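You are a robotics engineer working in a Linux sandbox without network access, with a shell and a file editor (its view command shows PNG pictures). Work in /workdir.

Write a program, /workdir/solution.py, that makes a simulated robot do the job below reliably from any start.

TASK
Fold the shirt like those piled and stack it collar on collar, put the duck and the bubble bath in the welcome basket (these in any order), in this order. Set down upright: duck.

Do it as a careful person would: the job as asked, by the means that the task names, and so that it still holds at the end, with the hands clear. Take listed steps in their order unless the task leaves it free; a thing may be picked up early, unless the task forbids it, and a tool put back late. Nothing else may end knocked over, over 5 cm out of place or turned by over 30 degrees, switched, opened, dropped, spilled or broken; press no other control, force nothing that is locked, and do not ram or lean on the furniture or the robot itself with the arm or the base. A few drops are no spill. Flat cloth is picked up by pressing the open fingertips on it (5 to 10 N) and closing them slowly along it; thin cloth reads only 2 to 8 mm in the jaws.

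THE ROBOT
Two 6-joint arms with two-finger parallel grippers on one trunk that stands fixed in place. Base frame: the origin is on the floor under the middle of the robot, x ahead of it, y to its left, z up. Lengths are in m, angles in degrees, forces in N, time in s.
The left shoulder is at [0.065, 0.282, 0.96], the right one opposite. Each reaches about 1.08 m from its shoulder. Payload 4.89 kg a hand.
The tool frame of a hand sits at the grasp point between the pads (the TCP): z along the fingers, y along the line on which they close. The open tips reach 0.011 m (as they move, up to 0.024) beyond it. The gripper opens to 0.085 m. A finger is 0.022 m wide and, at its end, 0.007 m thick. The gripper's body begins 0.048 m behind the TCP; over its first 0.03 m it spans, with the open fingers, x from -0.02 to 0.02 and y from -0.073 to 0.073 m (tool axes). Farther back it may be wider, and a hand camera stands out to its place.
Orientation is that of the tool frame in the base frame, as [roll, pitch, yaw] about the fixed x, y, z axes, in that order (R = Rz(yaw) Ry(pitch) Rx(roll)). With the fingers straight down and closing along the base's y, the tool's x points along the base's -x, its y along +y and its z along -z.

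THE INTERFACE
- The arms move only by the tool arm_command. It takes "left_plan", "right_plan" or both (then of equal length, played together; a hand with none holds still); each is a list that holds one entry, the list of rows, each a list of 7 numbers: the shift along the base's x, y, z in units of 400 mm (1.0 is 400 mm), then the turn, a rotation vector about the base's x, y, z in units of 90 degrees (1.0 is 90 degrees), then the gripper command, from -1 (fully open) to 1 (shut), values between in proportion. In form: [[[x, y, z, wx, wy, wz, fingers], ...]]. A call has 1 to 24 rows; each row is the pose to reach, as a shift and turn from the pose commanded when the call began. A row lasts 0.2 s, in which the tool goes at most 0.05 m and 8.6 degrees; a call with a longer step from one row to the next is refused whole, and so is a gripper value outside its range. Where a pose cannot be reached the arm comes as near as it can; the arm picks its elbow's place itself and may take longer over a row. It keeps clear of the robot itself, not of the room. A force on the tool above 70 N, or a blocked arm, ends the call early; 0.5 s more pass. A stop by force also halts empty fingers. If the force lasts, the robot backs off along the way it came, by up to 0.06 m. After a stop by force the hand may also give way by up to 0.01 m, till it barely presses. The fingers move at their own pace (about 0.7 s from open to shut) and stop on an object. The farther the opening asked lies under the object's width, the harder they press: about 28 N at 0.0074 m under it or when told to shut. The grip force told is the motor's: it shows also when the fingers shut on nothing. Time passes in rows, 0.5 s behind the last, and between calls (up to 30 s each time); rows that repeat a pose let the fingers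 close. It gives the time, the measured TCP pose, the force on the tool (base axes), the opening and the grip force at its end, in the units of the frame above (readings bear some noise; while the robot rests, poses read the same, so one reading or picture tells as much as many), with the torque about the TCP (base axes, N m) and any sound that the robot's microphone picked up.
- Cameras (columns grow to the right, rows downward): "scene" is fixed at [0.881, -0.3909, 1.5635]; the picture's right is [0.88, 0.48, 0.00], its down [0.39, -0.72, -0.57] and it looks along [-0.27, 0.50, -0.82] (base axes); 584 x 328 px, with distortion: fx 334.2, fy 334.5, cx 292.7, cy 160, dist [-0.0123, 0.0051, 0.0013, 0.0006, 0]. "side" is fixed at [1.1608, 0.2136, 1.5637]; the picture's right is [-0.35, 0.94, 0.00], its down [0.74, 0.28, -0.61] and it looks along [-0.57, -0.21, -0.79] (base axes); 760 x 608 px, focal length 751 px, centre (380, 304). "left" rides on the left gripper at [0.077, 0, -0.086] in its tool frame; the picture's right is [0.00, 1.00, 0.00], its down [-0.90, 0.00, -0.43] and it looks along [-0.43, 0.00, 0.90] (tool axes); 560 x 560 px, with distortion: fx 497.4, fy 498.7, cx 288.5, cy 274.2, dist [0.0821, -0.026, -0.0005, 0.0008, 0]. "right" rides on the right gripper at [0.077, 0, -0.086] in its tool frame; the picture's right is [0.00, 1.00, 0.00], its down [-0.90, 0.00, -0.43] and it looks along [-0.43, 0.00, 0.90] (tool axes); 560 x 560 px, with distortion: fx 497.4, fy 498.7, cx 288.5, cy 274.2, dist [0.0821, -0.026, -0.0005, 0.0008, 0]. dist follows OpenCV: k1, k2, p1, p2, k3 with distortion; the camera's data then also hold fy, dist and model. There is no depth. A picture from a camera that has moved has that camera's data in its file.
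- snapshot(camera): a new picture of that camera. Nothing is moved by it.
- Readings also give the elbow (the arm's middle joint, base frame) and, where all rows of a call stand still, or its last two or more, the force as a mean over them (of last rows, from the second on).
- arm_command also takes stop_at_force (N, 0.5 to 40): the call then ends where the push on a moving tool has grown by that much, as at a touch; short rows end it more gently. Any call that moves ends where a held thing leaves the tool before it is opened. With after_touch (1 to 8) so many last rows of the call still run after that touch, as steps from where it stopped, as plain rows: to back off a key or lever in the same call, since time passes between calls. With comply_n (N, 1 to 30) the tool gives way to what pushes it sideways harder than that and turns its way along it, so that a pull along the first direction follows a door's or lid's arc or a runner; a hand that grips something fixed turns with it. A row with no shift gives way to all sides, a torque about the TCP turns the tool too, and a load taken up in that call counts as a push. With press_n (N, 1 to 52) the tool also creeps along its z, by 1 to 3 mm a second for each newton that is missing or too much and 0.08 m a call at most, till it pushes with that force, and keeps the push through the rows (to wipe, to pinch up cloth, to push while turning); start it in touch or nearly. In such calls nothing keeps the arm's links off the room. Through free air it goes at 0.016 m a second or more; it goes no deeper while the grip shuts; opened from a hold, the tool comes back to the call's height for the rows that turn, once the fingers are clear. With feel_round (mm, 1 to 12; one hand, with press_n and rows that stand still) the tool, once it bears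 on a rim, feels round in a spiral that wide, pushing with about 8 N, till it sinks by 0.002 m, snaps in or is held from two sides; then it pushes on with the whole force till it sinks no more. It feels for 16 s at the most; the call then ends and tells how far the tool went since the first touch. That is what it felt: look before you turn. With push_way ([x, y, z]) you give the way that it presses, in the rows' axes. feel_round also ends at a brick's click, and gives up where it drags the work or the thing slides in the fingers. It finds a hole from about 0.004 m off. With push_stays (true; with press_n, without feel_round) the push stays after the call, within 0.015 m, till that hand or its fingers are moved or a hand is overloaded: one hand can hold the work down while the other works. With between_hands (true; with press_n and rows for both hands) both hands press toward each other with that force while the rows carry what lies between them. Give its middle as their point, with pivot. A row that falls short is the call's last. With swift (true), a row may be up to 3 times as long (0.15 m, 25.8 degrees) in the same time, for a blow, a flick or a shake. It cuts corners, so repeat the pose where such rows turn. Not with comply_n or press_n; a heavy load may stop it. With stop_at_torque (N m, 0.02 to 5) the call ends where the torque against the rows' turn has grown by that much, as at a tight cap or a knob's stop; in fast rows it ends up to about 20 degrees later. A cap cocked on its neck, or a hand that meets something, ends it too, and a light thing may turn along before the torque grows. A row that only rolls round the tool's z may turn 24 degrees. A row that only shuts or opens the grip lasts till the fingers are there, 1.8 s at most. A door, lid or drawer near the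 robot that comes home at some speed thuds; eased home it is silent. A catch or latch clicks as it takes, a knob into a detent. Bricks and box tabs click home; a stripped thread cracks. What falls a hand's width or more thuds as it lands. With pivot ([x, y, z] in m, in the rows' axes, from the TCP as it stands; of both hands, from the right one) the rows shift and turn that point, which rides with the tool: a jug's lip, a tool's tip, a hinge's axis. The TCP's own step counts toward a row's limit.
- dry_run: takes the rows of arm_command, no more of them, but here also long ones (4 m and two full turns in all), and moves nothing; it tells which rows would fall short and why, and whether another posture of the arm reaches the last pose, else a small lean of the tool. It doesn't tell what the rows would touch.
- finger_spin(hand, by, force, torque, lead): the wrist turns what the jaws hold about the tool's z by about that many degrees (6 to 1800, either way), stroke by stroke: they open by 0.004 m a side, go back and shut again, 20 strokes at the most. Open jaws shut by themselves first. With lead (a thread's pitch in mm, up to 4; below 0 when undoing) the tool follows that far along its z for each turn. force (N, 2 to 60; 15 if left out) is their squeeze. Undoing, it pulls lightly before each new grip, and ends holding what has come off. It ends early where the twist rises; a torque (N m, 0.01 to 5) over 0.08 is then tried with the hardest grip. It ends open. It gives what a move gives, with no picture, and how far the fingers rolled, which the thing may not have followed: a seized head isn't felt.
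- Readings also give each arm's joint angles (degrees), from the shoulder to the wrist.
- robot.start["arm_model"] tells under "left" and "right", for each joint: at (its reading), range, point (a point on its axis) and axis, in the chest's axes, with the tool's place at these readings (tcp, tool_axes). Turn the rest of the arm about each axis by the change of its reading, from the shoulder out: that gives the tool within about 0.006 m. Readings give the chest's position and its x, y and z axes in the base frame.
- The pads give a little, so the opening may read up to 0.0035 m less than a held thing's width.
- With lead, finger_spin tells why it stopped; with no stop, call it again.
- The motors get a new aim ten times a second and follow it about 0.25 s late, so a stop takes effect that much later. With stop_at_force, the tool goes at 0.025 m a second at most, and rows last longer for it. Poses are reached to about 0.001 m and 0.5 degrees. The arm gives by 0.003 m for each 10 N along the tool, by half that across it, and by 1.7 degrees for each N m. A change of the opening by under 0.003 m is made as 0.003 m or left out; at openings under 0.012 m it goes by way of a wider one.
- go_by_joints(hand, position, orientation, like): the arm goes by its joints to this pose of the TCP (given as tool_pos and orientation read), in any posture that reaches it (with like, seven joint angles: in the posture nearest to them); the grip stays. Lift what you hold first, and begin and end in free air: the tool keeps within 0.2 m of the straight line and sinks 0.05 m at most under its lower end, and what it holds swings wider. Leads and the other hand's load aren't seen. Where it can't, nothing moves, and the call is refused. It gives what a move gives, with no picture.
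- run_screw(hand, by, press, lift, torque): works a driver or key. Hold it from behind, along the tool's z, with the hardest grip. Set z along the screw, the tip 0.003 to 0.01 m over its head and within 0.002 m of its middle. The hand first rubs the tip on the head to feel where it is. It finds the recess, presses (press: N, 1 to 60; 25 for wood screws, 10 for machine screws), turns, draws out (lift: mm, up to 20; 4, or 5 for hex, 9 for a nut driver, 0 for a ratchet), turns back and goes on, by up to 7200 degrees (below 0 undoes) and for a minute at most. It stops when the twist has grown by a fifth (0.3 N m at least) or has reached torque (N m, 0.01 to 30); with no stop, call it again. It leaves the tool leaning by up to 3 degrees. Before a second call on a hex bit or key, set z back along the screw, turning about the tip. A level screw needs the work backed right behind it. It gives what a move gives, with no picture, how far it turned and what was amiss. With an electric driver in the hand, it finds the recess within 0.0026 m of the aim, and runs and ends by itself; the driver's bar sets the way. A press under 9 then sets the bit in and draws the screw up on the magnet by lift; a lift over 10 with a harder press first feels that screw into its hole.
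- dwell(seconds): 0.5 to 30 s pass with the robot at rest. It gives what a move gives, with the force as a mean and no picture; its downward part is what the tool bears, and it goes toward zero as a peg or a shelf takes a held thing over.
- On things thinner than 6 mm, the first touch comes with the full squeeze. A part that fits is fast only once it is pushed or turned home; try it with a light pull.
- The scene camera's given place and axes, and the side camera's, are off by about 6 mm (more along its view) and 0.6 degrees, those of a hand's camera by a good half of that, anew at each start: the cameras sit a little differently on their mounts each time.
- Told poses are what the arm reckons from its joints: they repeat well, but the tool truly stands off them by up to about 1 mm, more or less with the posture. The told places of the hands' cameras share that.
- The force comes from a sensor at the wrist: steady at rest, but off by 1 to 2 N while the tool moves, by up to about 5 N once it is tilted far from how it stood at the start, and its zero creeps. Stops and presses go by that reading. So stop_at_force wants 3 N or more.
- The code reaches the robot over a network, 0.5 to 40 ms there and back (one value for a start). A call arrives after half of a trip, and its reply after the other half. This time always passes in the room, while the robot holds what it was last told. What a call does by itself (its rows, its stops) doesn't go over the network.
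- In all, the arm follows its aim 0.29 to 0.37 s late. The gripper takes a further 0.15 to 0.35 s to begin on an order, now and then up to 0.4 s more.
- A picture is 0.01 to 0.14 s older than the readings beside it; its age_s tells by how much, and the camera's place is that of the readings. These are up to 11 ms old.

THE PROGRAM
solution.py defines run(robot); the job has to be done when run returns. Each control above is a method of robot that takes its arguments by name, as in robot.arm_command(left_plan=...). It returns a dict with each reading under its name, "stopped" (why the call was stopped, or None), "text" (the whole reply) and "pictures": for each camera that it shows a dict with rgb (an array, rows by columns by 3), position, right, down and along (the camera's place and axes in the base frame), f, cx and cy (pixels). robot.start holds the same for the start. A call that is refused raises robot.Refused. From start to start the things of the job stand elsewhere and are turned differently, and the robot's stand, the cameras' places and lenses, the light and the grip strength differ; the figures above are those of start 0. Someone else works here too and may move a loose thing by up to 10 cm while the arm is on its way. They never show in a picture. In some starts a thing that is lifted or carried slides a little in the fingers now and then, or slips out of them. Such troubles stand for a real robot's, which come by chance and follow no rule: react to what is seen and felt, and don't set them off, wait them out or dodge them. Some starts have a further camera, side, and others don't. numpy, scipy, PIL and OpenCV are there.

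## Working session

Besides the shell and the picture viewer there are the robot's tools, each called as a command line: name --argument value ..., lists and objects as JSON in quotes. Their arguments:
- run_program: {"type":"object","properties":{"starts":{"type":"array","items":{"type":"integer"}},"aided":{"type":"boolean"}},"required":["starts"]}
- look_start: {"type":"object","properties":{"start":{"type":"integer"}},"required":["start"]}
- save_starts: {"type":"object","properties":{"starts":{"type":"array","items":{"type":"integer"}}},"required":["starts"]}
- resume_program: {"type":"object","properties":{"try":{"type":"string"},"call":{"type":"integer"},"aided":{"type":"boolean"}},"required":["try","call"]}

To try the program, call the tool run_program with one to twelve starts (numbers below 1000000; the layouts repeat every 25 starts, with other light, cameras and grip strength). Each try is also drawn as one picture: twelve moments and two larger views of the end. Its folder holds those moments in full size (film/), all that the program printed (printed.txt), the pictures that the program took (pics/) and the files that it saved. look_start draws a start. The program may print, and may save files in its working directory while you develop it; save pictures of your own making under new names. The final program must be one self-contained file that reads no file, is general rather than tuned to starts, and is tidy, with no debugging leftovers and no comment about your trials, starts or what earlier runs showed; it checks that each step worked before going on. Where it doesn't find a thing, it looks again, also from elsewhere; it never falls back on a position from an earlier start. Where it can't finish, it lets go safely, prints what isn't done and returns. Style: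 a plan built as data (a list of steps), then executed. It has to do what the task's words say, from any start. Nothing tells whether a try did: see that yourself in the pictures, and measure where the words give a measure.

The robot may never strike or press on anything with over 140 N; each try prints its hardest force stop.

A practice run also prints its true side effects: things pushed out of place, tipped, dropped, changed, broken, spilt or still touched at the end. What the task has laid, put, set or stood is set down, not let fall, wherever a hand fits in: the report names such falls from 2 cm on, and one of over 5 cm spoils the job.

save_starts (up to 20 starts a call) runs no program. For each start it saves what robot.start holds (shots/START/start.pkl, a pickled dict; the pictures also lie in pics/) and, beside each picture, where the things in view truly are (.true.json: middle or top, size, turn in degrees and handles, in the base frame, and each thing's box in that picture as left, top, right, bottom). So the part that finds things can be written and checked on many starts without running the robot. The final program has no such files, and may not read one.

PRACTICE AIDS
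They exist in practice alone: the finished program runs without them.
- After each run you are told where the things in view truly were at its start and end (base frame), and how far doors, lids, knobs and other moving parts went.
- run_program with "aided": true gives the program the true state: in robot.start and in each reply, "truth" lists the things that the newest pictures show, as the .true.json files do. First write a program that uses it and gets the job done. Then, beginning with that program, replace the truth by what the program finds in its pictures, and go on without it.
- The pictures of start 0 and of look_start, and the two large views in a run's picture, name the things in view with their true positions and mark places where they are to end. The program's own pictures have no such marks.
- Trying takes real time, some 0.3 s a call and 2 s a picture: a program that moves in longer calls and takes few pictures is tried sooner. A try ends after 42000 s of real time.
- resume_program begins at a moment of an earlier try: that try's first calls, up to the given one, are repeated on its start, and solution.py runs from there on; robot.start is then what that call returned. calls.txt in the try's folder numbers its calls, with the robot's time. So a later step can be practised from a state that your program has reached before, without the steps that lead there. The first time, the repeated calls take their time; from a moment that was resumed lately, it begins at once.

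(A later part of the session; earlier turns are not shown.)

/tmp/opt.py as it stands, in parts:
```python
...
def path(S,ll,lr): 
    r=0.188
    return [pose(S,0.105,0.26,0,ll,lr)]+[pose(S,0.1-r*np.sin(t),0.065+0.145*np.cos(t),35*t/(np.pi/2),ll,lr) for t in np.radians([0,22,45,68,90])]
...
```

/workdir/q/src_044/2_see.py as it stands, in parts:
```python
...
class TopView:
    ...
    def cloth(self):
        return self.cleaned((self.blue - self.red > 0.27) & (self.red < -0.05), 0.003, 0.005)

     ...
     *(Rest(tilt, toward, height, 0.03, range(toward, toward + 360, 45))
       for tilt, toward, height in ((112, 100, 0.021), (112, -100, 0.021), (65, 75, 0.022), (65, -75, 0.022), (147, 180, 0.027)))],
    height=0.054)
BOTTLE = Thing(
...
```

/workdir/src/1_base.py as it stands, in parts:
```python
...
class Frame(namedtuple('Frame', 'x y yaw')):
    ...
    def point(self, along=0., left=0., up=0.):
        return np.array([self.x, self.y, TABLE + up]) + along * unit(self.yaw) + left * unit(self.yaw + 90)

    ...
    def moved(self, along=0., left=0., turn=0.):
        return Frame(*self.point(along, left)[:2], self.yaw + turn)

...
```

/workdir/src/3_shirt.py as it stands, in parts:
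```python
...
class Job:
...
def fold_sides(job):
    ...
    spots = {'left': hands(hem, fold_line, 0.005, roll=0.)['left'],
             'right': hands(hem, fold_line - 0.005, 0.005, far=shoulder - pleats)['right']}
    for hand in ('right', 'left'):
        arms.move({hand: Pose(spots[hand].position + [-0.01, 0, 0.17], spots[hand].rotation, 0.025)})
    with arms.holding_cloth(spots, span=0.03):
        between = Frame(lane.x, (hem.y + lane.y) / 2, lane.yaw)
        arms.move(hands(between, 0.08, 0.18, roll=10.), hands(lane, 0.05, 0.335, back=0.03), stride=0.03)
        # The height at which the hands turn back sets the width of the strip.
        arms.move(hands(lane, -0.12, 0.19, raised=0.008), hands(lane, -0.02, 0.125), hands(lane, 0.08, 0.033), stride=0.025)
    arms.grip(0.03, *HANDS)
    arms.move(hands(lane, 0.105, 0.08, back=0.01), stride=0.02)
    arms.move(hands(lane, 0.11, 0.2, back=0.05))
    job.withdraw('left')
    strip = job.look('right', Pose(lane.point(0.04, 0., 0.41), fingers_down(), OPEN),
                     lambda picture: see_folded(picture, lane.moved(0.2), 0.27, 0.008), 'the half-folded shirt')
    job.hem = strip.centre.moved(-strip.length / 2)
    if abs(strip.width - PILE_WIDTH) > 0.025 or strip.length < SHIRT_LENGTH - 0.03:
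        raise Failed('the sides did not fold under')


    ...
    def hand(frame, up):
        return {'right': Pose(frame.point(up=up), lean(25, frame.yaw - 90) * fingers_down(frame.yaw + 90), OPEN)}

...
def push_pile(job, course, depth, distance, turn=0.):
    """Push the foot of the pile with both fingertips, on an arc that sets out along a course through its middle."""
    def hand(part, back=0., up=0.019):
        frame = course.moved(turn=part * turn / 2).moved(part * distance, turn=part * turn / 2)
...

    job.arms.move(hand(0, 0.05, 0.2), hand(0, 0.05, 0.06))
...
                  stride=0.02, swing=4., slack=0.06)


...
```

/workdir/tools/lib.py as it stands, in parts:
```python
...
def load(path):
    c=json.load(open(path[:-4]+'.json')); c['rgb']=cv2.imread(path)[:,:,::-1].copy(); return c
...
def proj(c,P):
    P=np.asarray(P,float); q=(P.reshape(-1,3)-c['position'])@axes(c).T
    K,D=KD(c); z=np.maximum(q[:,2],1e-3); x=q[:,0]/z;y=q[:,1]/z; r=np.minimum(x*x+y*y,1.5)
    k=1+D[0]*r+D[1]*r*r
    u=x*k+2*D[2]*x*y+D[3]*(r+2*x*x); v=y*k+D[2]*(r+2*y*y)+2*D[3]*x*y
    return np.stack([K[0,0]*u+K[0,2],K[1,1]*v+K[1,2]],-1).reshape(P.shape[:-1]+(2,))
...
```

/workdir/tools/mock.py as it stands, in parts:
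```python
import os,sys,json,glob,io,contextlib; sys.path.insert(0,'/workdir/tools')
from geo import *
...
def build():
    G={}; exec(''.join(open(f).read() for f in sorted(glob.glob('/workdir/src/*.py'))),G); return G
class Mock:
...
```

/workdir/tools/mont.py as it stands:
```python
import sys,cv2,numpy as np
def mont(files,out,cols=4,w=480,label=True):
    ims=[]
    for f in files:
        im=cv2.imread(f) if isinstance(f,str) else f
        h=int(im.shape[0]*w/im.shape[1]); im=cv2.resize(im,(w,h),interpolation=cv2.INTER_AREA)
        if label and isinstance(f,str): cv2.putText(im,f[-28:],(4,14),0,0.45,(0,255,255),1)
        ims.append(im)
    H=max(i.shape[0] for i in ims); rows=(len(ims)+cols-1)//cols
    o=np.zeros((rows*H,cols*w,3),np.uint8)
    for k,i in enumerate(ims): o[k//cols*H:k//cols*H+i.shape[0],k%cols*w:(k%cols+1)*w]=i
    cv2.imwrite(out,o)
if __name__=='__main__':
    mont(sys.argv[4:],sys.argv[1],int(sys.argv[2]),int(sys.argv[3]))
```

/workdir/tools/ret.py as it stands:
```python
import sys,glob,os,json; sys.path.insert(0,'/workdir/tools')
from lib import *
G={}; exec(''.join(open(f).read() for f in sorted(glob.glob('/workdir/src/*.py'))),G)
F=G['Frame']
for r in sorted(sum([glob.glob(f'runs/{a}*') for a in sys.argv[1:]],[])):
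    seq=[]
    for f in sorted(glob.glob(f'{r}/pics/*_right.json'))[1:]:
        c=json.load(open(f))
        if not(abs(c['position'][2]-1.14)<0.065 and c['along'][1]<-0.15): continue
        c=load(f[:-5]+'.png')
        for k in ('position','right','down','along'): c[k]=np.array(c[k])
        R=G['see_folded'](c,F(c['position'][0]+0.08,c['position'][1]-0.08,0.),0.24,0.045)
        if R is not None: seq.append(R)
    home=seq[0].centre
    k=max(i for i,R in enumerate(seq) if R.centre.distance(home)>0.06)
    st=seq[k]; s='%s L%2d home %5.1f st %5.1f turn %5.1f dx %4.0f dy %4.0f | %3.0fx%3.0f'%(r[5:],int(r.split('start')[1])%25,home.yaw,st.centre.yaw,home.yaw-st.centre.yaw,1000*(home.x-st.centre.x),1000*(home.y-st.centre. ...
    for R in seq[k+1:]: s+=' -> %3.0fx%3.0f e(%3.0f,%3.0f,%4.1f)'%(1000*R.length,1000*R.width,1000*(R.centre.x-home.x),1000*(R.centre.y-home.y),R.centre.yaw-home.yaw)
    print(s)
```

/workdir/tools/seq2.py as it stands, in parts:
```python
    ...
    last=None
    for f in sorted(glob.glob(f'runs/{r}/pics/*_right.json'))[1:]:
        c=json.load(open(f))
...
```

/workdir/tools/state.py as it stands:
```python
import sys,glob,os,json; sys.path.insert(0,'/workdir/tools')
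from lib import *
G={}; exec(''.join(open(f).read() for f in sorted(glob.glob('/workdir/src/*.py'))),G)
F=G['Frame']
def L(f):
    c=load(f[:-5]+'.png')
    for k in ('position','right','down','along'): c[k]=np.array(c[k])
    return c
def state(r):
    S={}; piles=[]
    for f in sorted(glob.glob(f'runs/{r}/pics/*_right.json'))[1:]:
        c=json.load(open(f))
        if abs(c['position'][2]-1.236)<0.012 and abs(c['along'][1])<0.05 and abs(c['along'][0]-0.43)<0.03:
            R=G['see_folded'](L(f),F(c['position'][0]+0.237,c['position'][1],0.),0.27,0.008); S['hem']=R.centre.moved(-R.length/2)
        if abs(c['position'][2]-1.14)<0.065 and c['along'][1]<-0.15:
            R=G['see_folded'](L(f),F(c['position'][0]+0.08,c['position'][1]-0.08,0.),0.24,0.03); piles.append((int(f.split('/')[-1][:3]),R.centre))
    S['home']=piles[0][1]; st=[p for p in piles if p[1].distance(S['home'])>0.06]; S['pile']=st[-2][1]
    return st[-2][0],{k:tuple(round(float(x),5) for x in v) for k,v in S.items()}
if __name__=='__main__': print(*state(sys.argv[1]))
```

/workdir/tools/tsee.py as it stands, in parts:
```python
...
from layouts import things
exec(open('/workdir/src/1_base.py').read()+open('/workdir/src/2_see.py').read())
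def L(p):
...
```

run_program --starts '[6002,6003,6005,6008,6009,6010,6012,6013,6017,6021,6022,6023]'

```text
start 6002: the program ran to its end; ended at 296 s after 184 calls; force stops 0; side effects: none; picture: runs/047_start6002/film.png
truly, at the start (base frame, m): blue sleep shirt middle [0.895, -0.335, 0.742], its own corners (two of the hem, then the upper outer ends) [[0.685, -0.191, 0.742], [0.695, -0.492, 0.743], [1.004, -0.561, 0.743], [0.988, -0.101, 0.743]], the middle of its top edge [1.075, -0.329, 0.742], 100% lying open; duck middle [0.739, 0.105, 0.767], turned 159.0 degrees; welcome basket top [0.9, 0.065, 0.747], turned 0.0 degrees; bubble bath middle [0.756, -0.046, 0.786], turned 45.0 degrees; welcome basket middle [0.9, 0.065, 0.775], turned 0.0 degrees; folded blue sleep shirt middle [0.813, -0.687, 0.77], turned -101.0 degrees
truly, at the end (base frame, m): blue sleep shirt middle [0.785, -0.689, 0.794], its own corners (two of the hem, then the upper outer ends) [[0.866, -0.677, 0.793], [0.837, -0.748, 0.792], [0.839, -0.727, 0.787], [0.817, -0.746, 0.798]], the middle of its top edge [0.895, -0.688, 0.782], 30% lying open; duck middle [0.906, 0.032, 0.774], turned 61.0 degrees; welcome basket top [0.9, 0.065, 0.747], turned 0.0 degrees; bubble bath middle [0.885, 0.1, 0.793], turned 16.0 degrees
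Another go at the bubble bath: stopped in row 6 (left hand): the held thing left the tool; the commanded pose is now the measured one.
The shirt is on its pile; the duck and the bubble bath are in the basket.

start 6003: the program ran to its end; ended at 267 s after 160 calls; force stops 0; side effects: none; picture: runs/047_start6003/film.png
truly, at the start (base frame, m): blue sleep shirt middle [0.895, -0.235, 0.742], its own corners (two of the hem, then the upper outer ends) [[0.685, -0.091, 0.742], [0.695, -0.392, 0.743], [1.004, -0.461, 0.743], [0.988, -0.001, 0.743]], the middle of its top edge [1.075, -0.229, 0.742], 100% lying open; duck middle [0.742, 0.147, 0.767], turned -22.0 degrees; welcome basket top [0.9, 0.165, 0.747], turned 0.0 degrees; bubble bath middle [0.793, 0.016, 0.786], turned 163.0 degrees; welcome basket middle [0.9, 0.165, 0.775], turned 0.0 degrees
truly, at the end (base frame, m): blue sleep shirt middle [0.851, -0.584, 0.794], its own corners (two of the hem, then the upper outer ends) [[0.95, -0.599, 0.79], [0.922, -0.661, 0.786], [0.884, -0.596, 0.786], [0.855, -0.644, 0.797]], the middle of its top edge [0.941, -0.622, 0.792], 27% lying open; duck middle [0.918, 0.142, 0.774], turned -129.0 degrees; welcome basket top [0.9, 0.165, 0.747], turned 0.0 degrees; bubble bath middle [0.875, 0.199, 0.793], turned 73.0 degrees
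The shirt is on its pile; the duck and the bubble bath are in the basket.

start 6005: the program ran to its end; ended at 264 s after 162 calls; force stops 0; side effects: none; picture: runs/047_start6005/film.png
truly, at the start (base frame, m): blue sleep shirt middle [0.895, -0.235, 0.742], its own corners (two of the hem, then the upper outer ends) [[0.685, -0.091, 0.742], [0.695, -0.392, 0.743], [1.004, -0.461, 0.743], [0.988, -0.001, 0.743]], the middle of its top edge [1.075, -0.229, 0.742], 100% lying open; duck middle [0.734, 0.02, 0.767], turned 30.0 degrees; welcome basket top [0.9, 0.165, 0.747], turned 0.0 degrees; bubble bath middle [0.744, 0.195, 0.786], turned -26.0 degrees; folded blue sleep shirt middle [0.869, -0.6, 0.77], turned -69.0 degrees; folded blue sleep shirt middle [0.876, -0.6, 0.75], turned -72.0 degrees
truly, at the end (base frame, m): blue sleep shirt middle [0.857, -0.616, 0.795], its own corners (two of the hem, then the upper outer ends) [[0.921, -0.54, 0.785], [0.961, -0.655, 0.79], [0.922, -0.645, 0.787], [0.911, -0.638, 0.802]], the middle of its top edge [0.942, -0.564, 0.782], 29% lying open; duck middle [0.917, 0.138, 0.774], turned 45.0 degrees; welcome basket top [0.9, 0.165, 0.747], turned 0.0 degrees; bubble bath middle [0.872, 0.197, 0.793], turned -85.0 degrees
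The shirt is on its pile; the duck and the bubble bath are in the basket.

start 6008: the program ran to its end; ended at 367 s after 234 calls; force stops 0; side effects: none; picture: runs/047_start6008/film.png
truly, at the start (base frame, m): blue sleep shirt middle [0.845, -0.235, 0.742], its own corners (two of the hem, then the upper outer ends) [[0.635, -0.091, 0.742], [0.645, -0.392, 0.743], [0.954, -0.461, 0.743], [0.938, -0.001, 0.743]], the middle of its top edge [1.025, -0.229, 0.742], 100% lying open; duck middle [0.674, 0.176, 0.767], turned 6.0 degrees; welcome basket top [0.85, 0.165, 0.747], turned 0.0 degrees; bubble bath middle [0.704, 0.006, 0.786], turned 127.0 degrees; welcome basket middle [0.85, 0.165, 0.775], turned 0.0 degrees
truly, at the end (base frame, m): blue sleep shirt middle [0.82, -0.596, 0.794], its own corners (two of the hem, then the upper outer ends) [[0.919, -0.55, 0.785], [0.877, -0.663, 0.79], [0.859, -0.635, 0.786], [0.858, -0.635, 0.799]], the middle of its top edge [0.921, -0.626, 0.782], 30% lying open; duck middle [0.868, 0.144, 0.774], turned 65.0 degrees; welcome basket top [0.85, 0.165, 0.747], turned 0.0 degrees; bubble bath middle [0.823, 0.201, 0.793], turned 36.0 degrees
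Another go at the duck: stopped in row 8 (left hand): the held thing left the tool; the commanded pose is now the measured one.
The shirt is on its pile; the duck and the bubble bath are in the basket.

start 6009: the program ran to its end; ended at 262 s after 161 calls; force stops 0; side effects: none; picture: runs/047_start6009/film.png
truly, at the start (base frame, m): blue sleep shirt middle [0.895, -0.235, 0.742], its own corners (two of the hem, then the upper outer ends) [[0.685, -0.091, 0.742], [0.695, -0.392, 0.743], [1.004, -0.461, 0.743], [0.988, -0.001, 0.743]], the middle of its top edge [1.075, -0.229, 0.742], 100% lying open; duck middle [0.75, 0.258, 0.767], turned 177.0 degrees; welcome basket top [0.9, 0.165, 0.747], turned 0.0 degrees; bubble bath middle [0.793, -0.055, 0.786], turned -92.0 degrees; welcome basket middle [0.9, 0.165, 0.775], turned 0.0 degrees
truly, at the end (base frame, m): blue sleep shirt middle [0.807, -0.581, 0.795], its own corners (two of the hem, then the upper outer ends) [[0.862, -0.526, 0.799], [0.893, -0.58, 0.788], [0.85, -0.567, 0.788], [0.866, -0.597, 0.8]], the middle of its top edge [0.894, -0.528, 0.783], 28% lying open; duck middle [0.917, 0.142, 0.774], turned -141.0 degrees; welcome basket top [0.9, 0.165, 0.747], turned 0.0 degrees; bubble bath middle [0.873, 0.199, 0.793], turned -116.0 degrees
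The shirt is on its pile; the duck and the bubble bath are in the basket.

start 6010: the program ran to its end; ended at 226 s after 136 calls; force stops 0; side effects: none; picture: runs/047_start6010/film.png
truly, at the start (base frame, m): blue sleep shirt middle [0.845, -0.285, 0.742], its own corners (two of the hem, then the upper outer ends) [[0.635, -0.141, 0.742], [0.645, -0.442, 0.743], [0.954, -0.511, 0.743], [0.938, -0.051, 0.743]], the middle of its top edge [1.025, -0.279, 0.742], 100% lying open; duck middle [0.683, 0.184, 0.767], turned 112.0 degrees; welcome basket top [0.85, 0.115, 0.747], turned 0.0 degrees; bubble bath middle [0.68, 0.038, 0.786], turned 104.0 degrees; welcome basket middle [0.85, 0.115, 0.775], turned 0.0 degrees
truly, at the end (base frame, m): blue sleep shirt middle [0.736, -0.639, 0.795], its own corners (two of the hem, then the upper outer ends) [[0.799, -0.605, 0.797], [0.825, -0.647, 0.791], [0.775, -0.62, 0.788], [0.783, -0.669, 0.795]], the middle of its top edge [0.83, -0.603, 0.783], 28% lying open; duck middle [0.869, 0.087, 0.774], turned 40.0 degrees; welcome basket top [0.85, 0.115, 0.747], turned 0.0 degrees; bubble bath middle [0.828, 0.152, 0.793], turned 46.0 degrees
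The shirt is on its pile; the duck and the bubble bath are in the basket.

start 6012: the program ran to its end; ended at 225 s after 136 calls; force stops 0; side effects: none; picture: runs/047_start6012/film.png
truly, at the start (base frame, m): blue sleep shirt middle [0.845, -0.185, 0.742], its own corners (two of the hem, then the upper outer ends) [[0.635, -0.041, 0.742], [0.645, -0.342, 0.743], [0.954, -0.411, 0.743], [0.938, 0.049, 0.743]], the middle of its top edge [1.025, -0.179, 0.742], 100% lying open; duck middle [0.663, 0.242, 0.767], turned 98.0 degrees; welcome basket top [0.85, 0.215, 0.747], turned 0.0 degrees; bubble bath middle [0.642, 0.161, 0.786], turned 108.0 degrees; folded blue sleep shirt middle [0.792, -0.535, 0.77], turned -101.0 degrees; welcome basket middle [0.85, 0.215, 0.775], turned 0.0 degrees; folded blue sleep shirt middle [0.794, -0.543, 0.75], turned -104.0 degrees
truly, at the end (base frame, m): blue sleep shirt middle [0.77, -0.536, 0.796], its own corners (two of the hem, then the upper outer ends) [[0.845, -0.537, 0.793], [0.837, -0.601, 0.789], [0.819, -0.566, 0.788], [0.803, -0.585, 0.799]], the middle of its top edge [0.875, -0.549, 0.783], 28% lying open; duck middle [0.868, 0.195, 0.774], turned 72.0 degrees; welcome basket top [0.85, 0.215, 0.747], turned 0.0 degrees; bubble bath middle [0.82, 0.249, 0.793], turned 65.0 degrees
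The shirt is on its pile; the duck and the bubble bath are in the basket.

start 6013: the program ran to its end; ended at 277 s after 162 calls; force stops 0; side effects: none; picture: runs/047_start6013/film.png
truly, at the start (base frame, m): blue sleep shirt middle [0.895, -0.335, 0.742], its own corners (two of the hem, then the upper outer ends) [[0.685, -0.191, 0.742], [0.695, -0.492, 0.743], [1.004, -0.561, 0.743], [0.988, -0.101, 0.743]], the middle of its top edge [1.075, -0.329, 0.742], 100% lying open; duck middle [0.658, 0.085, 0.767], turned -153.0 degrees; welcome basket top [0.9, 0.065, 0.747], turned 0.0 degrees; bubble bath middle [0.725, -0.05, 0.786], turned -5.0 degrees; welcome basket middle [0.9, 0.065, 0.775], turned 0.0 degrees
truly, at the end (base frame, m): blue sleep shirt middle [0.789, -0.668, 0.794], its own corners (two of the hem, then the upper outer ends) [[0.88, -0.638, 0.79], [0.873, -0.7, 0.791], [0.81, -0.671, 0.791], [0.832, -0.708, 0.801]], the middle of its top edge [0.886, -0.682, 0.786], 28% lying open; duck middle [0.915, 0.034, 0.774], turned -152.0 degrees; welcome basket top [0.9, 0.065, 0.747], turned 0.0 degrees; bubble bath middle [0.876, 0.1, 0.793], turned -99.0 degrees
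The shirt is on its pile; the duck and the bubble bath are in the basket.

start 6017: the program ran to its end; ended at 261 s after 162 calls; force stops 0; side effects: none; picture: runs/047_start6017/film.png
truly, at the start (base frame, m): blue sleep shirt middle [0.895, -0.285, 0.742], its own corners (two of the hem, then the upper outer ends) [[0.685, -0.141, 0.742], [0.695, -0.442, 0.743], [1.004, -0.511, 0.743], [0.988, -0.051, 0.743]], the middle of its top edge [1.075, -0.279, 0.742], 100% lying open; duck middle [0.736, 0.181, 0.767], turned -145.0 degrees; welcome basket top [0.9, 0.115, 0.747], turned 0.0 degrees; bubble bath middle [0.796, -0.027, 0.786], turned -100.0 degrees; welcome basket middle [0.9, 0.115, 0.775], turned 0.0 degrees
truly, at the end (base frame, m): blue sleep shirt middle [0.8, -0.623, 0.796], its own corners (two of the hem, then the upper outer ends) [[0.886, -0.626, 0.798], [0.865, -0.662, 0.797], [0.828, -0.651, 0.789], [0.826, -0.681, 0.807]], the middle of its top edge [0.891, -0.658, 0.783], 27% lying open; duck middle [0.916, 0.087, 0.774], turned -145.0 degrees; welcome basket top [0.9, 0.115, 0.747], turned 0.0 degrees; bubble bath middle [0.874, 0.146, 0.793], turned 168.0 degrees
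The shirt is on its pile; the duck and the bubble bath are in the basket.

start 6021: the program ran to its end; ended at 275 s after 163 calls; force stops 0; side effects: none; picture: runs/047_start6021/film.png
truly, at the start (base frame, m): blue sleep shirt middle [0.895, -0.285, 0.742], its own corners (two of the hem, then the upper outer ends) [[0.685, -0.141, 0.742], [0.695, -0.442, 0.743], [1.004, -0.511, 0.743], [0.988, -0.051, 0.743]], the middle of its top edge [1.075, -0.279, 0.742], 100% lying open; duck middle [0.846, -0.077, 0.767], turned 127.0 degrees; welcome basket top [0.9, 0.115, 0.747], turned 0.0 degrees; bubble bath middle [0.748, 0.146, 0.786], turned 172.0 degrees
truly, at the end (base frame, m): blue sleep shirt middle [0.882, -0.637, 0.795], its own corners (two of the hem, then the upper outer ends) [[0.968, -0.6, 0.79], [0.957, -0.676, 0.788], [0.935, -0.647, 0.786], [0.917, -0.695, 0.803]], the middle of its top edge [0.987, -0.616, 0.782], 27% lying open; duck middle [0.92, 0.09, 0.774], turned 41.0 degrees; welcome basket top [0.9, 0.115, 0.747], turned 0.0 degrees; bubble bath middle [0.878, 0.151, 0.793], turned 109.0 degrees
The shirt is on its pile; the duck and the bubble bath are in the basket.

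start 6022: the program ran to its end; ended at 273 s after 163 calls; force stops 0; side effects: none; picture: runs/047_start6022/film.png
truly, at the start (base frame, m): blue sleep shirt middle [0.845, -0.285, 0.742], its own corners (two of the hem, then the upper outer ends) [[0.635, -0.141, 0.742], [0.645, -0.442, 0.743], [0.954, -0.511, 0.743], [0.938, -0.051, 0.743]], the middle of its top edge [1.025, -0.279, 0.742], 100% lying open; duck middle [0.657, 0.184, 0.767], turned -145.0 degrees; welcome basket top [0.85, 0.115, 0.747], turned 0.0 degrees; bubble bath middle [0.799, -0.059, 0.786], turned 124.0 degrees; folded blue sleep shirt middle [0.796, -0.633, 0.77], turned -107.0 degrees
truly, at the end (base frame, m): blue sleep shirt middle [0.779, -0.633, 0.794], its own corners (two of the hem, then the upper outer ends) [[0.864, -0.627, 0.794], [0.833, -0.698, 0.79], [0.819, -0.661, 0.787], [0.807, -0.688, 0.796]], the middle of its top edge [0.881, -0.658, 0.782], 29% lying open; duck middle [0.866, 0.089, 0.774], turned -147.0 degrees; welcome basket top [0.85, 0.115, 0.747], turned 0.0 degrees; bubble bath middle [0.825, 0.149, 0.793], turned 98.0 degrees
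The shirt is on its pile; the duck and the bubble bath are in the basket.

start 6023: the program ran to its end; ended at 231 s after 138 calls; force stops 0; side effects: none; picture: runs/047_start6023/film.png
truly, at the start (base frame, m): blue sleep shirt middle [0.895, -0.285, 0.742], its own corners (two of the hem, then the upper outer ends) [[0.685, -0.141, 0.742], [0.695, -0.442, 0.743], [1.004, -0.511, 0.743], [0.988, -0.051, 0.743]], the middle of its top edge [1.075, -0.279, 0.742], 100% lying open; duck middle [0.725, 0.205, 0.767], turned -166.0 degrees; welcome basket top [0.9, 0.115, 0.747], turned 0.0 degrees; bubble bath middle [0.732, 0.123, 0.786], turned -94.0 degrees
truly, at the end (base frame, m): blue sleep shirt middle [0.835, -0.638, 0.794], its own corners (two of the hem, then the upper outer ends) [[0.907, -0.636, 0.799], [0.893, -0.703, 0.789], [0.883, -0.627, 0.794], [0.861, -0.695, 0.795]], the middle of its top edge [0.936, -0.666, 0.782], 29% lying open; duck middle [0.916, 0.091, 0.774], turned -137.0 degrees; welcome basket top [0.9, 0.115, 0.747], turned 0.0 degrees; bubble bath middle [0.876, 0.15, 0.793], turned -158.0 degrees
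The shirt is on its pile; the duck and the bubble bath are in the basket.
```

```bash
cd /workdir && python3 tools/ret.py 047 && python3 tools/end.py 047
```

```text
047_start6002 L 2 home -10.5 st  35.5 turn -46.0 dx  104 dy -228 | 213x180 -> 210x181 e(-11,-11, 3.5)
047_start6003 L 3 home -23.0 st  27.0 turn -50.0 dx  134 dy -155 | 201x186 -> 200x179 e(  7,-15,-1.0)
047_start6005 L 5 home  21.5 st  30.5 turn  -9.0 dx  153 dy -185 | 202x198 -> 202x197 e(  5,-19, 3.5)
047_start6008 L 8 home -17.5 st  19.5 turn -37.0 dx  159 dy -198 | 211x199 -> 211x195 e(  2, -1, 1.0)
047_start6009 L 9 home  30.0 st  29.0 turn   1.0 dx  106 dy -152 | 203x182 -> 204x183 e(  2,-13, 2.0)
047_start6010 L10 home  18.5 st  25.5 turn  -7.0 dx   87 dy -186 | 205x195 -> 203x194 e( -7,-19,-0.5)
047_start6012 L12 home -11.0 st  13.5 turn -24.5 dx  121 dy -172 | 207x182 -> 205x181 e( -2, -9, 1.0)
047_start6013 L13 home  -5.0 st  33.5 turn -38.5 dx   76 dy -199 | 198x183 -> 196x184 e(  2,-11, 0.5)
047_start6017 L17 home -18.5 st  32.0 turn -50.5 dx   85 dy -177 | 202x182 -> 198x176 e(  2,-12, 2.5)
047_start6021 L21 home   3.5 st  31.0 turn -27.5 dx  180 dy -191 | 209x178 -> 208x176 e(  1,-13, 0.5)
047_start6022 L22 home -17.0 st  23.5 turn -40.5 dx  118 dy -196 | 209x186 -> 206x184 e(  3,-11, 2.0)
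047_start6023 L23 home -17.5 st  30.0 turn -47.5 dx  147 dy -193 | 203x189 -> 200x188 e( -9,-16, 0.5)
047_start6002 204x176; 047_start6003 195x174; 047_start6005 197x191; 047_start6008 205x189; 047_start6009 197x178; 047_start6010 198x189; 047_start6012 200x176; 047_start6013 193x176; 047_start6017 193x171; 047_start6021 202x171; 047_start6022 200x179; 047_start6023 194x183; 
```

View /workdir/v/a.png

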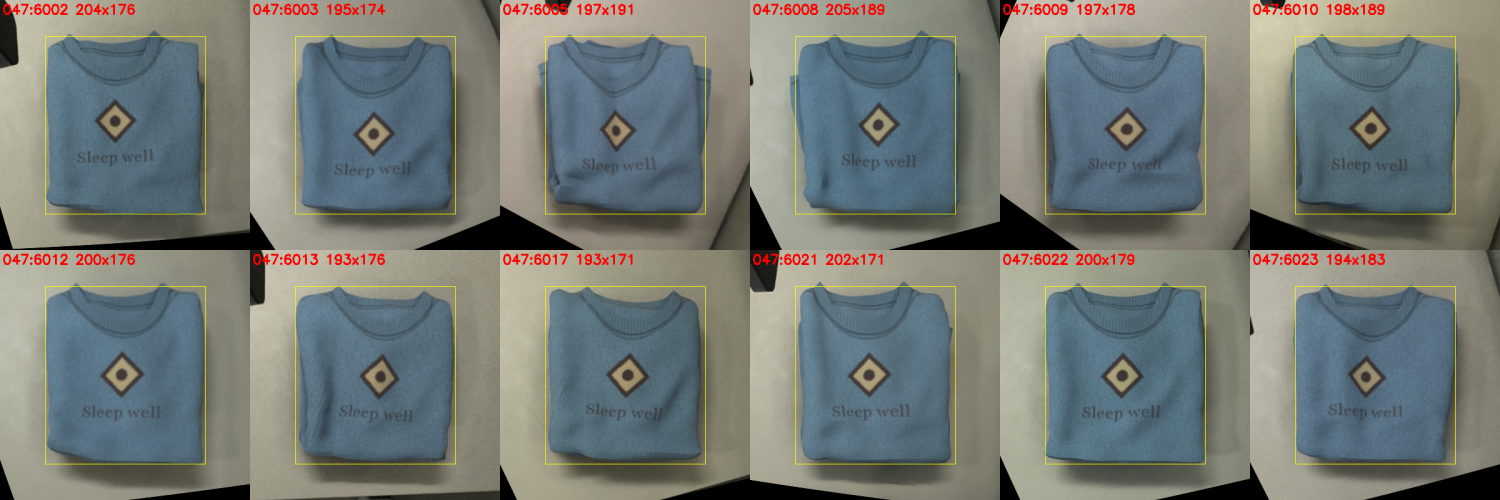

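```bash
cd /workdir && cat > tools/big.py <<'EOF'
import sys,glob,os,json; sys.path.insert(0,'/workdir/tools')
from lib import *
from mont import mont
G={}; exec(''.join(open(f).read() for f in sorted(glob.glob('/workdir/src/*.py'))),G)
F=G['Frame']; ims=[]
for r in sys.argv[1:]:
    found=[f for f in sorted(glob.glob(f'runs/{r}/pics/*_right.json'))[1:] if abs(json.load(open(f))['position'][2]-1.14)<0.065 and json.load(open(f))['along'][1]<-0.15]
    c=load(found[-1][:-5]+'.png')
    for k in ('position','right','down','along'): c[k]=np.array(c[k])
    R=G['see_folded'](c,F(c['position'][0]+0.08,c['position'][1]-0.08,0.),0.24,0.055)
    reach=0.125; st=np.linspace(reach,-reach,750)
    im=cv2.remap(c['rgb'],G['project'](c,R.centre.point(st[:,None,None],st[None,:,None],0.052)).astype(np.float32),None,cv2.INTER_CUBIC)
    im=np.clip(im*(190/np.percentile(im,90)),0,255).astype(np.uint8)[:,:,::-1].copy()
    for k in range(0,750,30): cv2.line(im,(k,0),(k,12),(0,0,255),1); cv2.line(im,(k,175),(k,181),(0,0,255),1); cv2.line(im,(0,k),(12,k),(0,0,255),1)
    cv2.putText(im,r+' ticks 10 mm',(14,735),0,0.7,(0,0,255),2); ims.append(im)
mont(ims,'v/a.png',2,750)
EOF
python3 tools/big.py 047_start6005 047_start6008
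```

```text
(no output)
```

View /workdir/v/a.png

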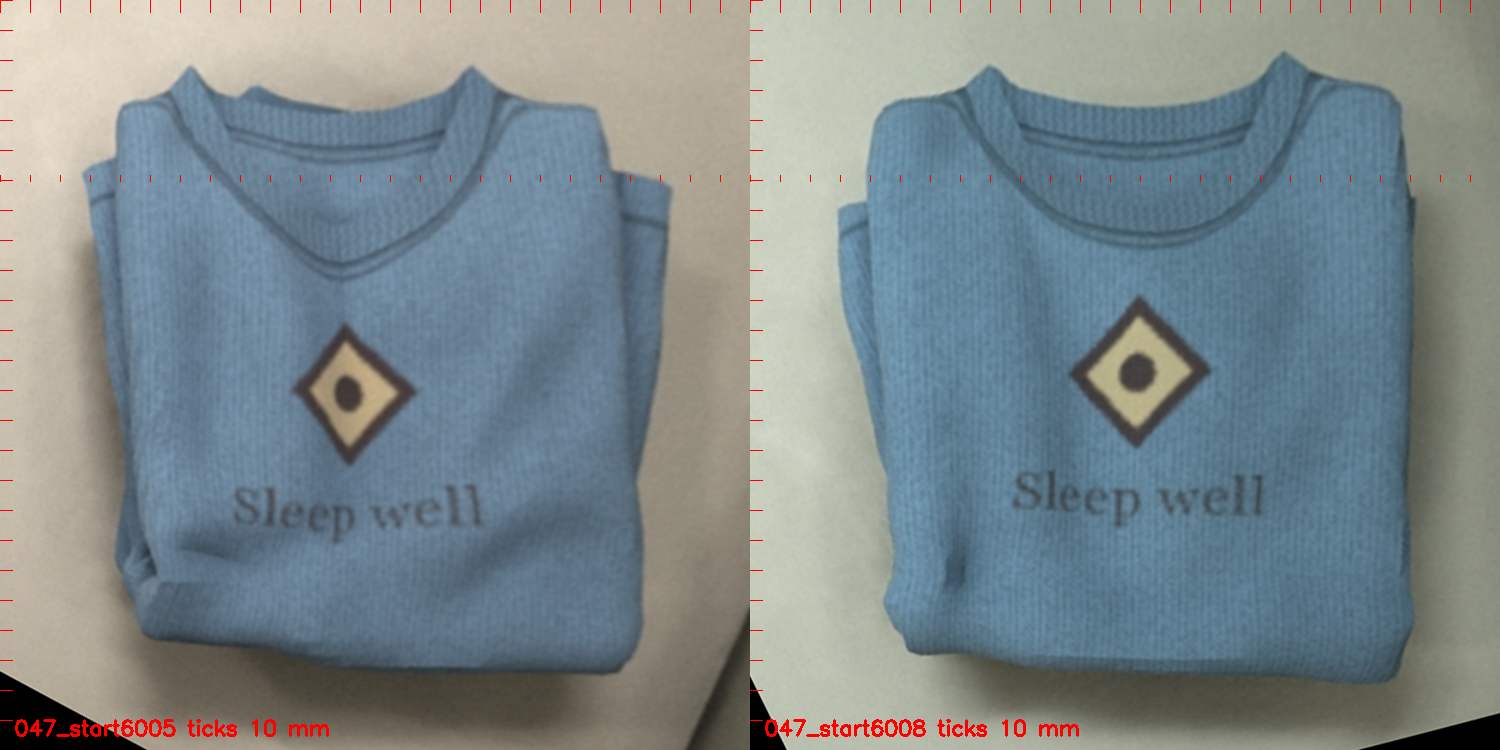

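View /workdir/runs/047_start6008/film.png

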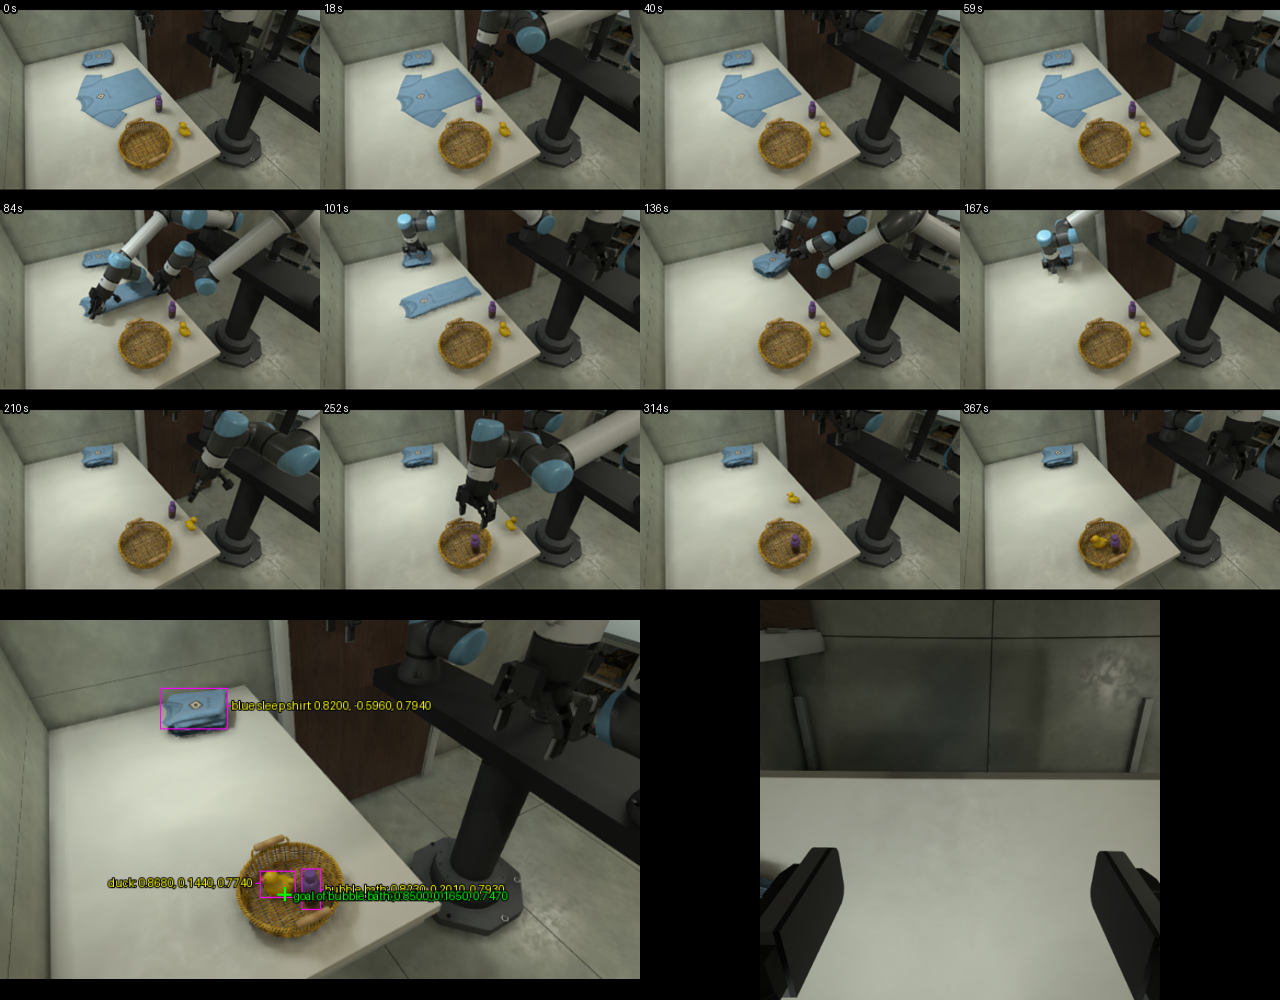

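```bash
cd /workdir && cat > tools/taper.py <<'EOF'
import sys,glob,os,json; sys.path.insert(0,'/workdir/tools')
from state import *
from mont import mont
ims=[]; rows=[]
for r in sorted(sum([glob.glob(f'runs/{a}*') for a in sys.argv[1:]],[])):
    for f in sorted(glob.glob(f'{r}/pics/*_right.json'))[1:]:
        c=json.load(open(f))
        if abs(c['position'][2]-1.236)<0.012 and abs(c['along'][1])<0.05 and abs(c['along'][0]-0.43)<0.03:
            p=L(f); R=G['see_folded'](p,F(c['position'][0]+0.237,c['position'][1],0.),0.27,0.008)
            if R is None: continue
            v=G['TopView'](p,R.centre,0.22,0.008); m=v.cloth()[:,100:-100]>0; st=v.steps[100:-100]
            w=[];l=[];rr=[]
            for a in (-0.175,-0.09,0,0.09,0.15):
                row=m[np.argmin(abs(v.steps-a))]; idx=np.where(row)[0]; w.append(1000*(st[idx[-1]]-st[idx[0]]))
            hem=R.centre.moved(-R.length/2)
            print(r[5:],'L%2d'%(int(r.split('start')[1])%25),'x %.3f y %.3f'%(hem.x,hem.y),'widths',np.round(w).astype(int),'taper %3.0f'%(w[0]-w[-1]),'len %.0f'%(1000*R.length)); rows.append(w)
            s=np.linspace(0.21,-0.21,420); im=cv2.remap(p['rgb'],G['project'](p,R.centre.point(s[:,None,None],s[None,90:-90,None],0.008)).astype(np.float32),None,1)
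            im=np.clip(im*(190/np.percentile(im,90)),0,255).astype(np.uint8)[:,:,::-1].copy(); cv2.putText(im,r[-4:],(4,22),0,0.7,(0,0,255),2); ims.append(im)
rows=np.array(rows); print('mean',rows.mean(0).round(),'sd',rows.std(0).round(1),'taper',(rows[:,0]-rows[:,-1]).mean().round(1),(rows[:,0]-rows[:,-1]).std().round(1))
ims=ims[-12:]
while len(ims)%6: ims.append(ims[0]*0)
cv2.imwrite('v/a.png',np.vstack([np.hstack(ims[i:i+6]) for i in range(0,len(ims),6)]))
EOF
python3 tools/taper.py 035 044 047
```

```text
035_start4000 L 0 x 0.637 y -0.160 widths [167 169 167 155 150] taper  17 len 383
035_start4001 L 1 x 0.661 y -0.235 widths [170 172 172 162 157] taper  13 len 389
035_start4002 L 2 x 0.664 y -0.224 widths [166 166 167 158 149] taper  17 len 385
035_start4003 L 3 x 0.665 y -0.192 widths [169 170 169 159 152] taper  17 len 384
035_start4004 L 4 x 0.634 y -0.148 widths [169 172 173 161 154] taper  15 len 384
035_start4005 L 5 x 0.661 y -0.199 widths [170 171 169 160 154] taper  16 len 388
035_start4006 L 6 x 0.664 y -0.207 widths [177 180 177 165 156] taper  21 len 391
035_start4007 L 7 x 0.639 y -0.102 widths [170 170 171 162 156] taper  14 len 390
035_start4008 L 8 x 0.638 y -0.191 widths [166 167 167 157 149] taper  17 len 383
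035_start4009 L 9 x 0.663 y -0.192 widths [169 171 170 158 154] taper  15 len 391
035_start4011 L11 x 0.661 y -0.220 widths [169 171 171 162 157] taper  12 len 388
035_start4013 L13 x 0.665 y -0.228 widths [169 168 167 162 157] taper  12 len 395
044_start5012 L12 x 0.639 y -0.163 widths [152 177 183 168 153] taper  -1 len 391
044_start5014 L14 x 0.630 y -0.156 widths [170 170 168 161 156] taper  14 len 387
044_start5015 L15 x 0.662 y -0.150 widths [169 169 171 161 156] taper  13 len 387
044_start5016 L16 x 0.664 y -0.099 widths [171 171 168 158 149] taper  22 len 392
044_start5017 L17 x 0.665 y -0.207 widths [167 169 169 163 158] taper   9 len 386
044_start5018 L18 x 0.637 y -0.149 widths [167 169 166 154 145] taper  22 len 382
044_start5019 L19 x 0.633 y -0.152 widths [169 170 170 164 159] taper  10 len 385
044_start5020 L20 x 0.637 y -0.238 widths [166 169 169 159 153] taper  13 len 382
044_start5021 L21 x 0.666 y -0.225 widths [179 176 172 163 157] taper  22 len 390
044_start5022 L22 x 0.640 y -0.215 widths [171 172 170 160 153] taper  18 len 391
044_start5023 L23 x 0.665 y -0.219 widths [166 164 162 157 153] taper  13 len 385
044_start5024 L24 x 0.662 y -0.211 widths [172 175 175 163 151] taper  21 len 385
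047_start6002 L 2 x 0.658 y -0.237 widths [168 170 170 159 151] taper  17 len 383
047_start6003 L 3 x 0.667 y -0.197 widths [170 170 169 158 152] taper  18 len 387
047_start6005 L 5 x 0.661 y -0.198 widths [168 170 168 159 154] taper  14 len 383
047_start6008 L 8 x 0.634 y -0.181 widths [181 176 172 164 157] taper  24 len 389
047_start6009 L 9 x 0.663 y -0.199 widths [170 170 168 158 152] taper  18 len 387
047_start6010 L10 x 0.638 y -0.213 widths [170 173 174 165 159] taper  11 len 391
047_start6012 L12 x 0.637 y -0.156 widths [171 173 174 162 155] taper  16 len 387
047_start6013 L13 x 0.665 y -0.235 widths [170 170 167 158 150] taper  20 len 385
047_start6017 L17 x 0.667 y -0.212 widths [168 169 170 161 156] taper  12 len 388
047_start6021 L21 x 0.662 y -0.224 widths [169 170 167 158 153] taper  16 len 386
047_start6022 L22 x 0.634 y -0.213 widths [173 174 174 165 159] taper  14 len 388
047_start6023 L23 x 0.664 y -0.222 widths [163 166 166 161 157] taper   6 len 384
mean [169. 171. 170. 161. 154.] sd [4.5 3.2 3.7 3.  3.3] taper 15.2 4.8
```

View /workdir/v/a.png

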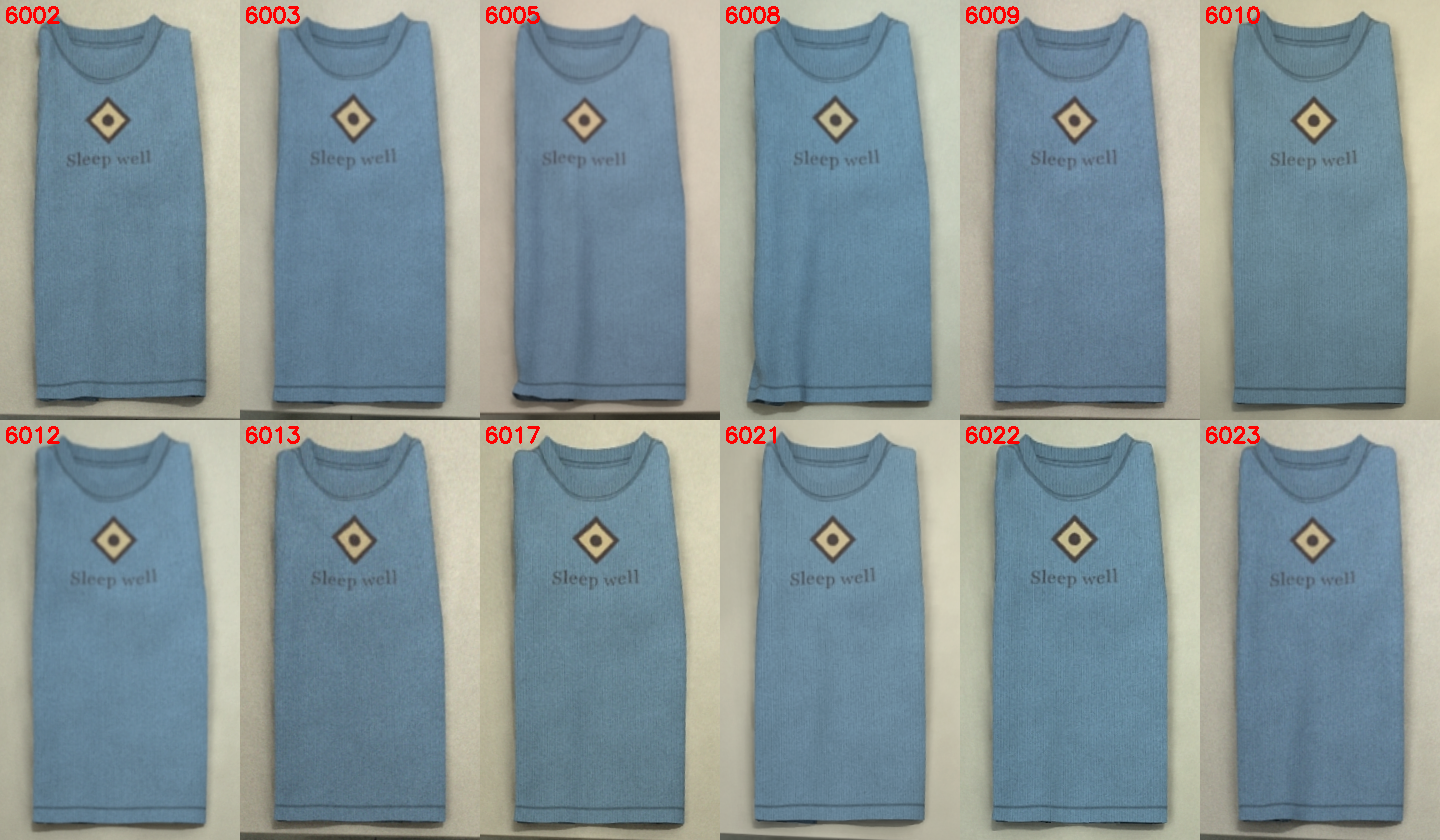

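```bash
cd /workdir && cp solution.py q/solution_047.py && cp -r src q/src_047 && python3 - <<'EOF'
s=open('src/3_shirt.py').read()
s=s.replace("raised=0.008","raised=0.016").replace("frame.moved(-depth / 2 - back)","frame.moved(-depth / 2 - 0.005 - back)")
s=s.replace("hand(0, 0.05, 0.2), hand(0, 0.05, 0.06)","hand(0, 0.045, 0.2), hand(0, 0.045, 0.06)").replace("hand(0, 0.045), *map","hand(0, 0.04), *map")
open('src/3_shirt.py','w').write(s)
e=open('src/2_see.py').read()
old="""       for tilt, toward, height in ((112, 100, 0.021), (112, -100, 0.021), (65, 75, 0.022), (65, -75, 0.022), (147, 180, 0.027)))],"""
new="""       for tilt, toward, height in ((112, 100, 0.021), (112, -100, 0.021), (65, 75, 0.022), (65, -75, 0.022),
                                    (147, 180, 0.027)))],"""
assert old in e
open('src/2_see.py','w').write(e.replace(old,new))
EOF
cat src/[1-8]*.py > solution.py; diff q/solution_047.py solution.py; python3 -c "import solution"
```

```text
355c355,356
<        for tilt, toward, height in ((112, 100, 0.021), (112, -100, 0.021), (65, 75, 0.022), (65, -75, 0.022), (147, 180, 0.027)))],
---
>        for tilt, toward, height in ((112, 100, 0.021), (112, -100, 0.021), (65, 75, 0.022), (65, -75, 0.022),
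>                                     (147, 180, 0.027)))],
512c513
<         arms.move(hands(lane, -0.12, 0.19, raised=0.008), hands(lane, -0.02, 0.125), hands(lane, 0.08, 0.033), stride=0.025)
---
>         arms.move(hands(lane, -0.12, 0.19, raised=0.016), hands(lane, -0.02, 0.125), hands(lane, 0.08, 0.033), stride=0.025)
602c603
<         return {'right': hand_at(frame.moved(-depth / 2 - back), up, pitch=25., opening=OPEN)}
---
>         return {'right': hand_at(frame.moved(-depth / 2 - 0.005 - back), up, pitch=25., opening=OPEN)}
604,605c605,606
<     job.arms.move(hand(0, 0.05, 0.2), hand(0, 0.05, 0.06))
<     job.arms.move(hand(0, 0.045), *map(hand, np.linspace(0, 1, 5)), hand(1, 0.03), hand(1, 0.03, 0.1),
---
>     job.arms.move(hand(0, 0.045, 0.2), hand(0, 0.045, 0.06))
>     job.arms.move(hand(0, 0.04), *map(hand, np.linspace(0, 1, 5)), hand(1, 0.03), hand(1, 0.03, 0.1),
```

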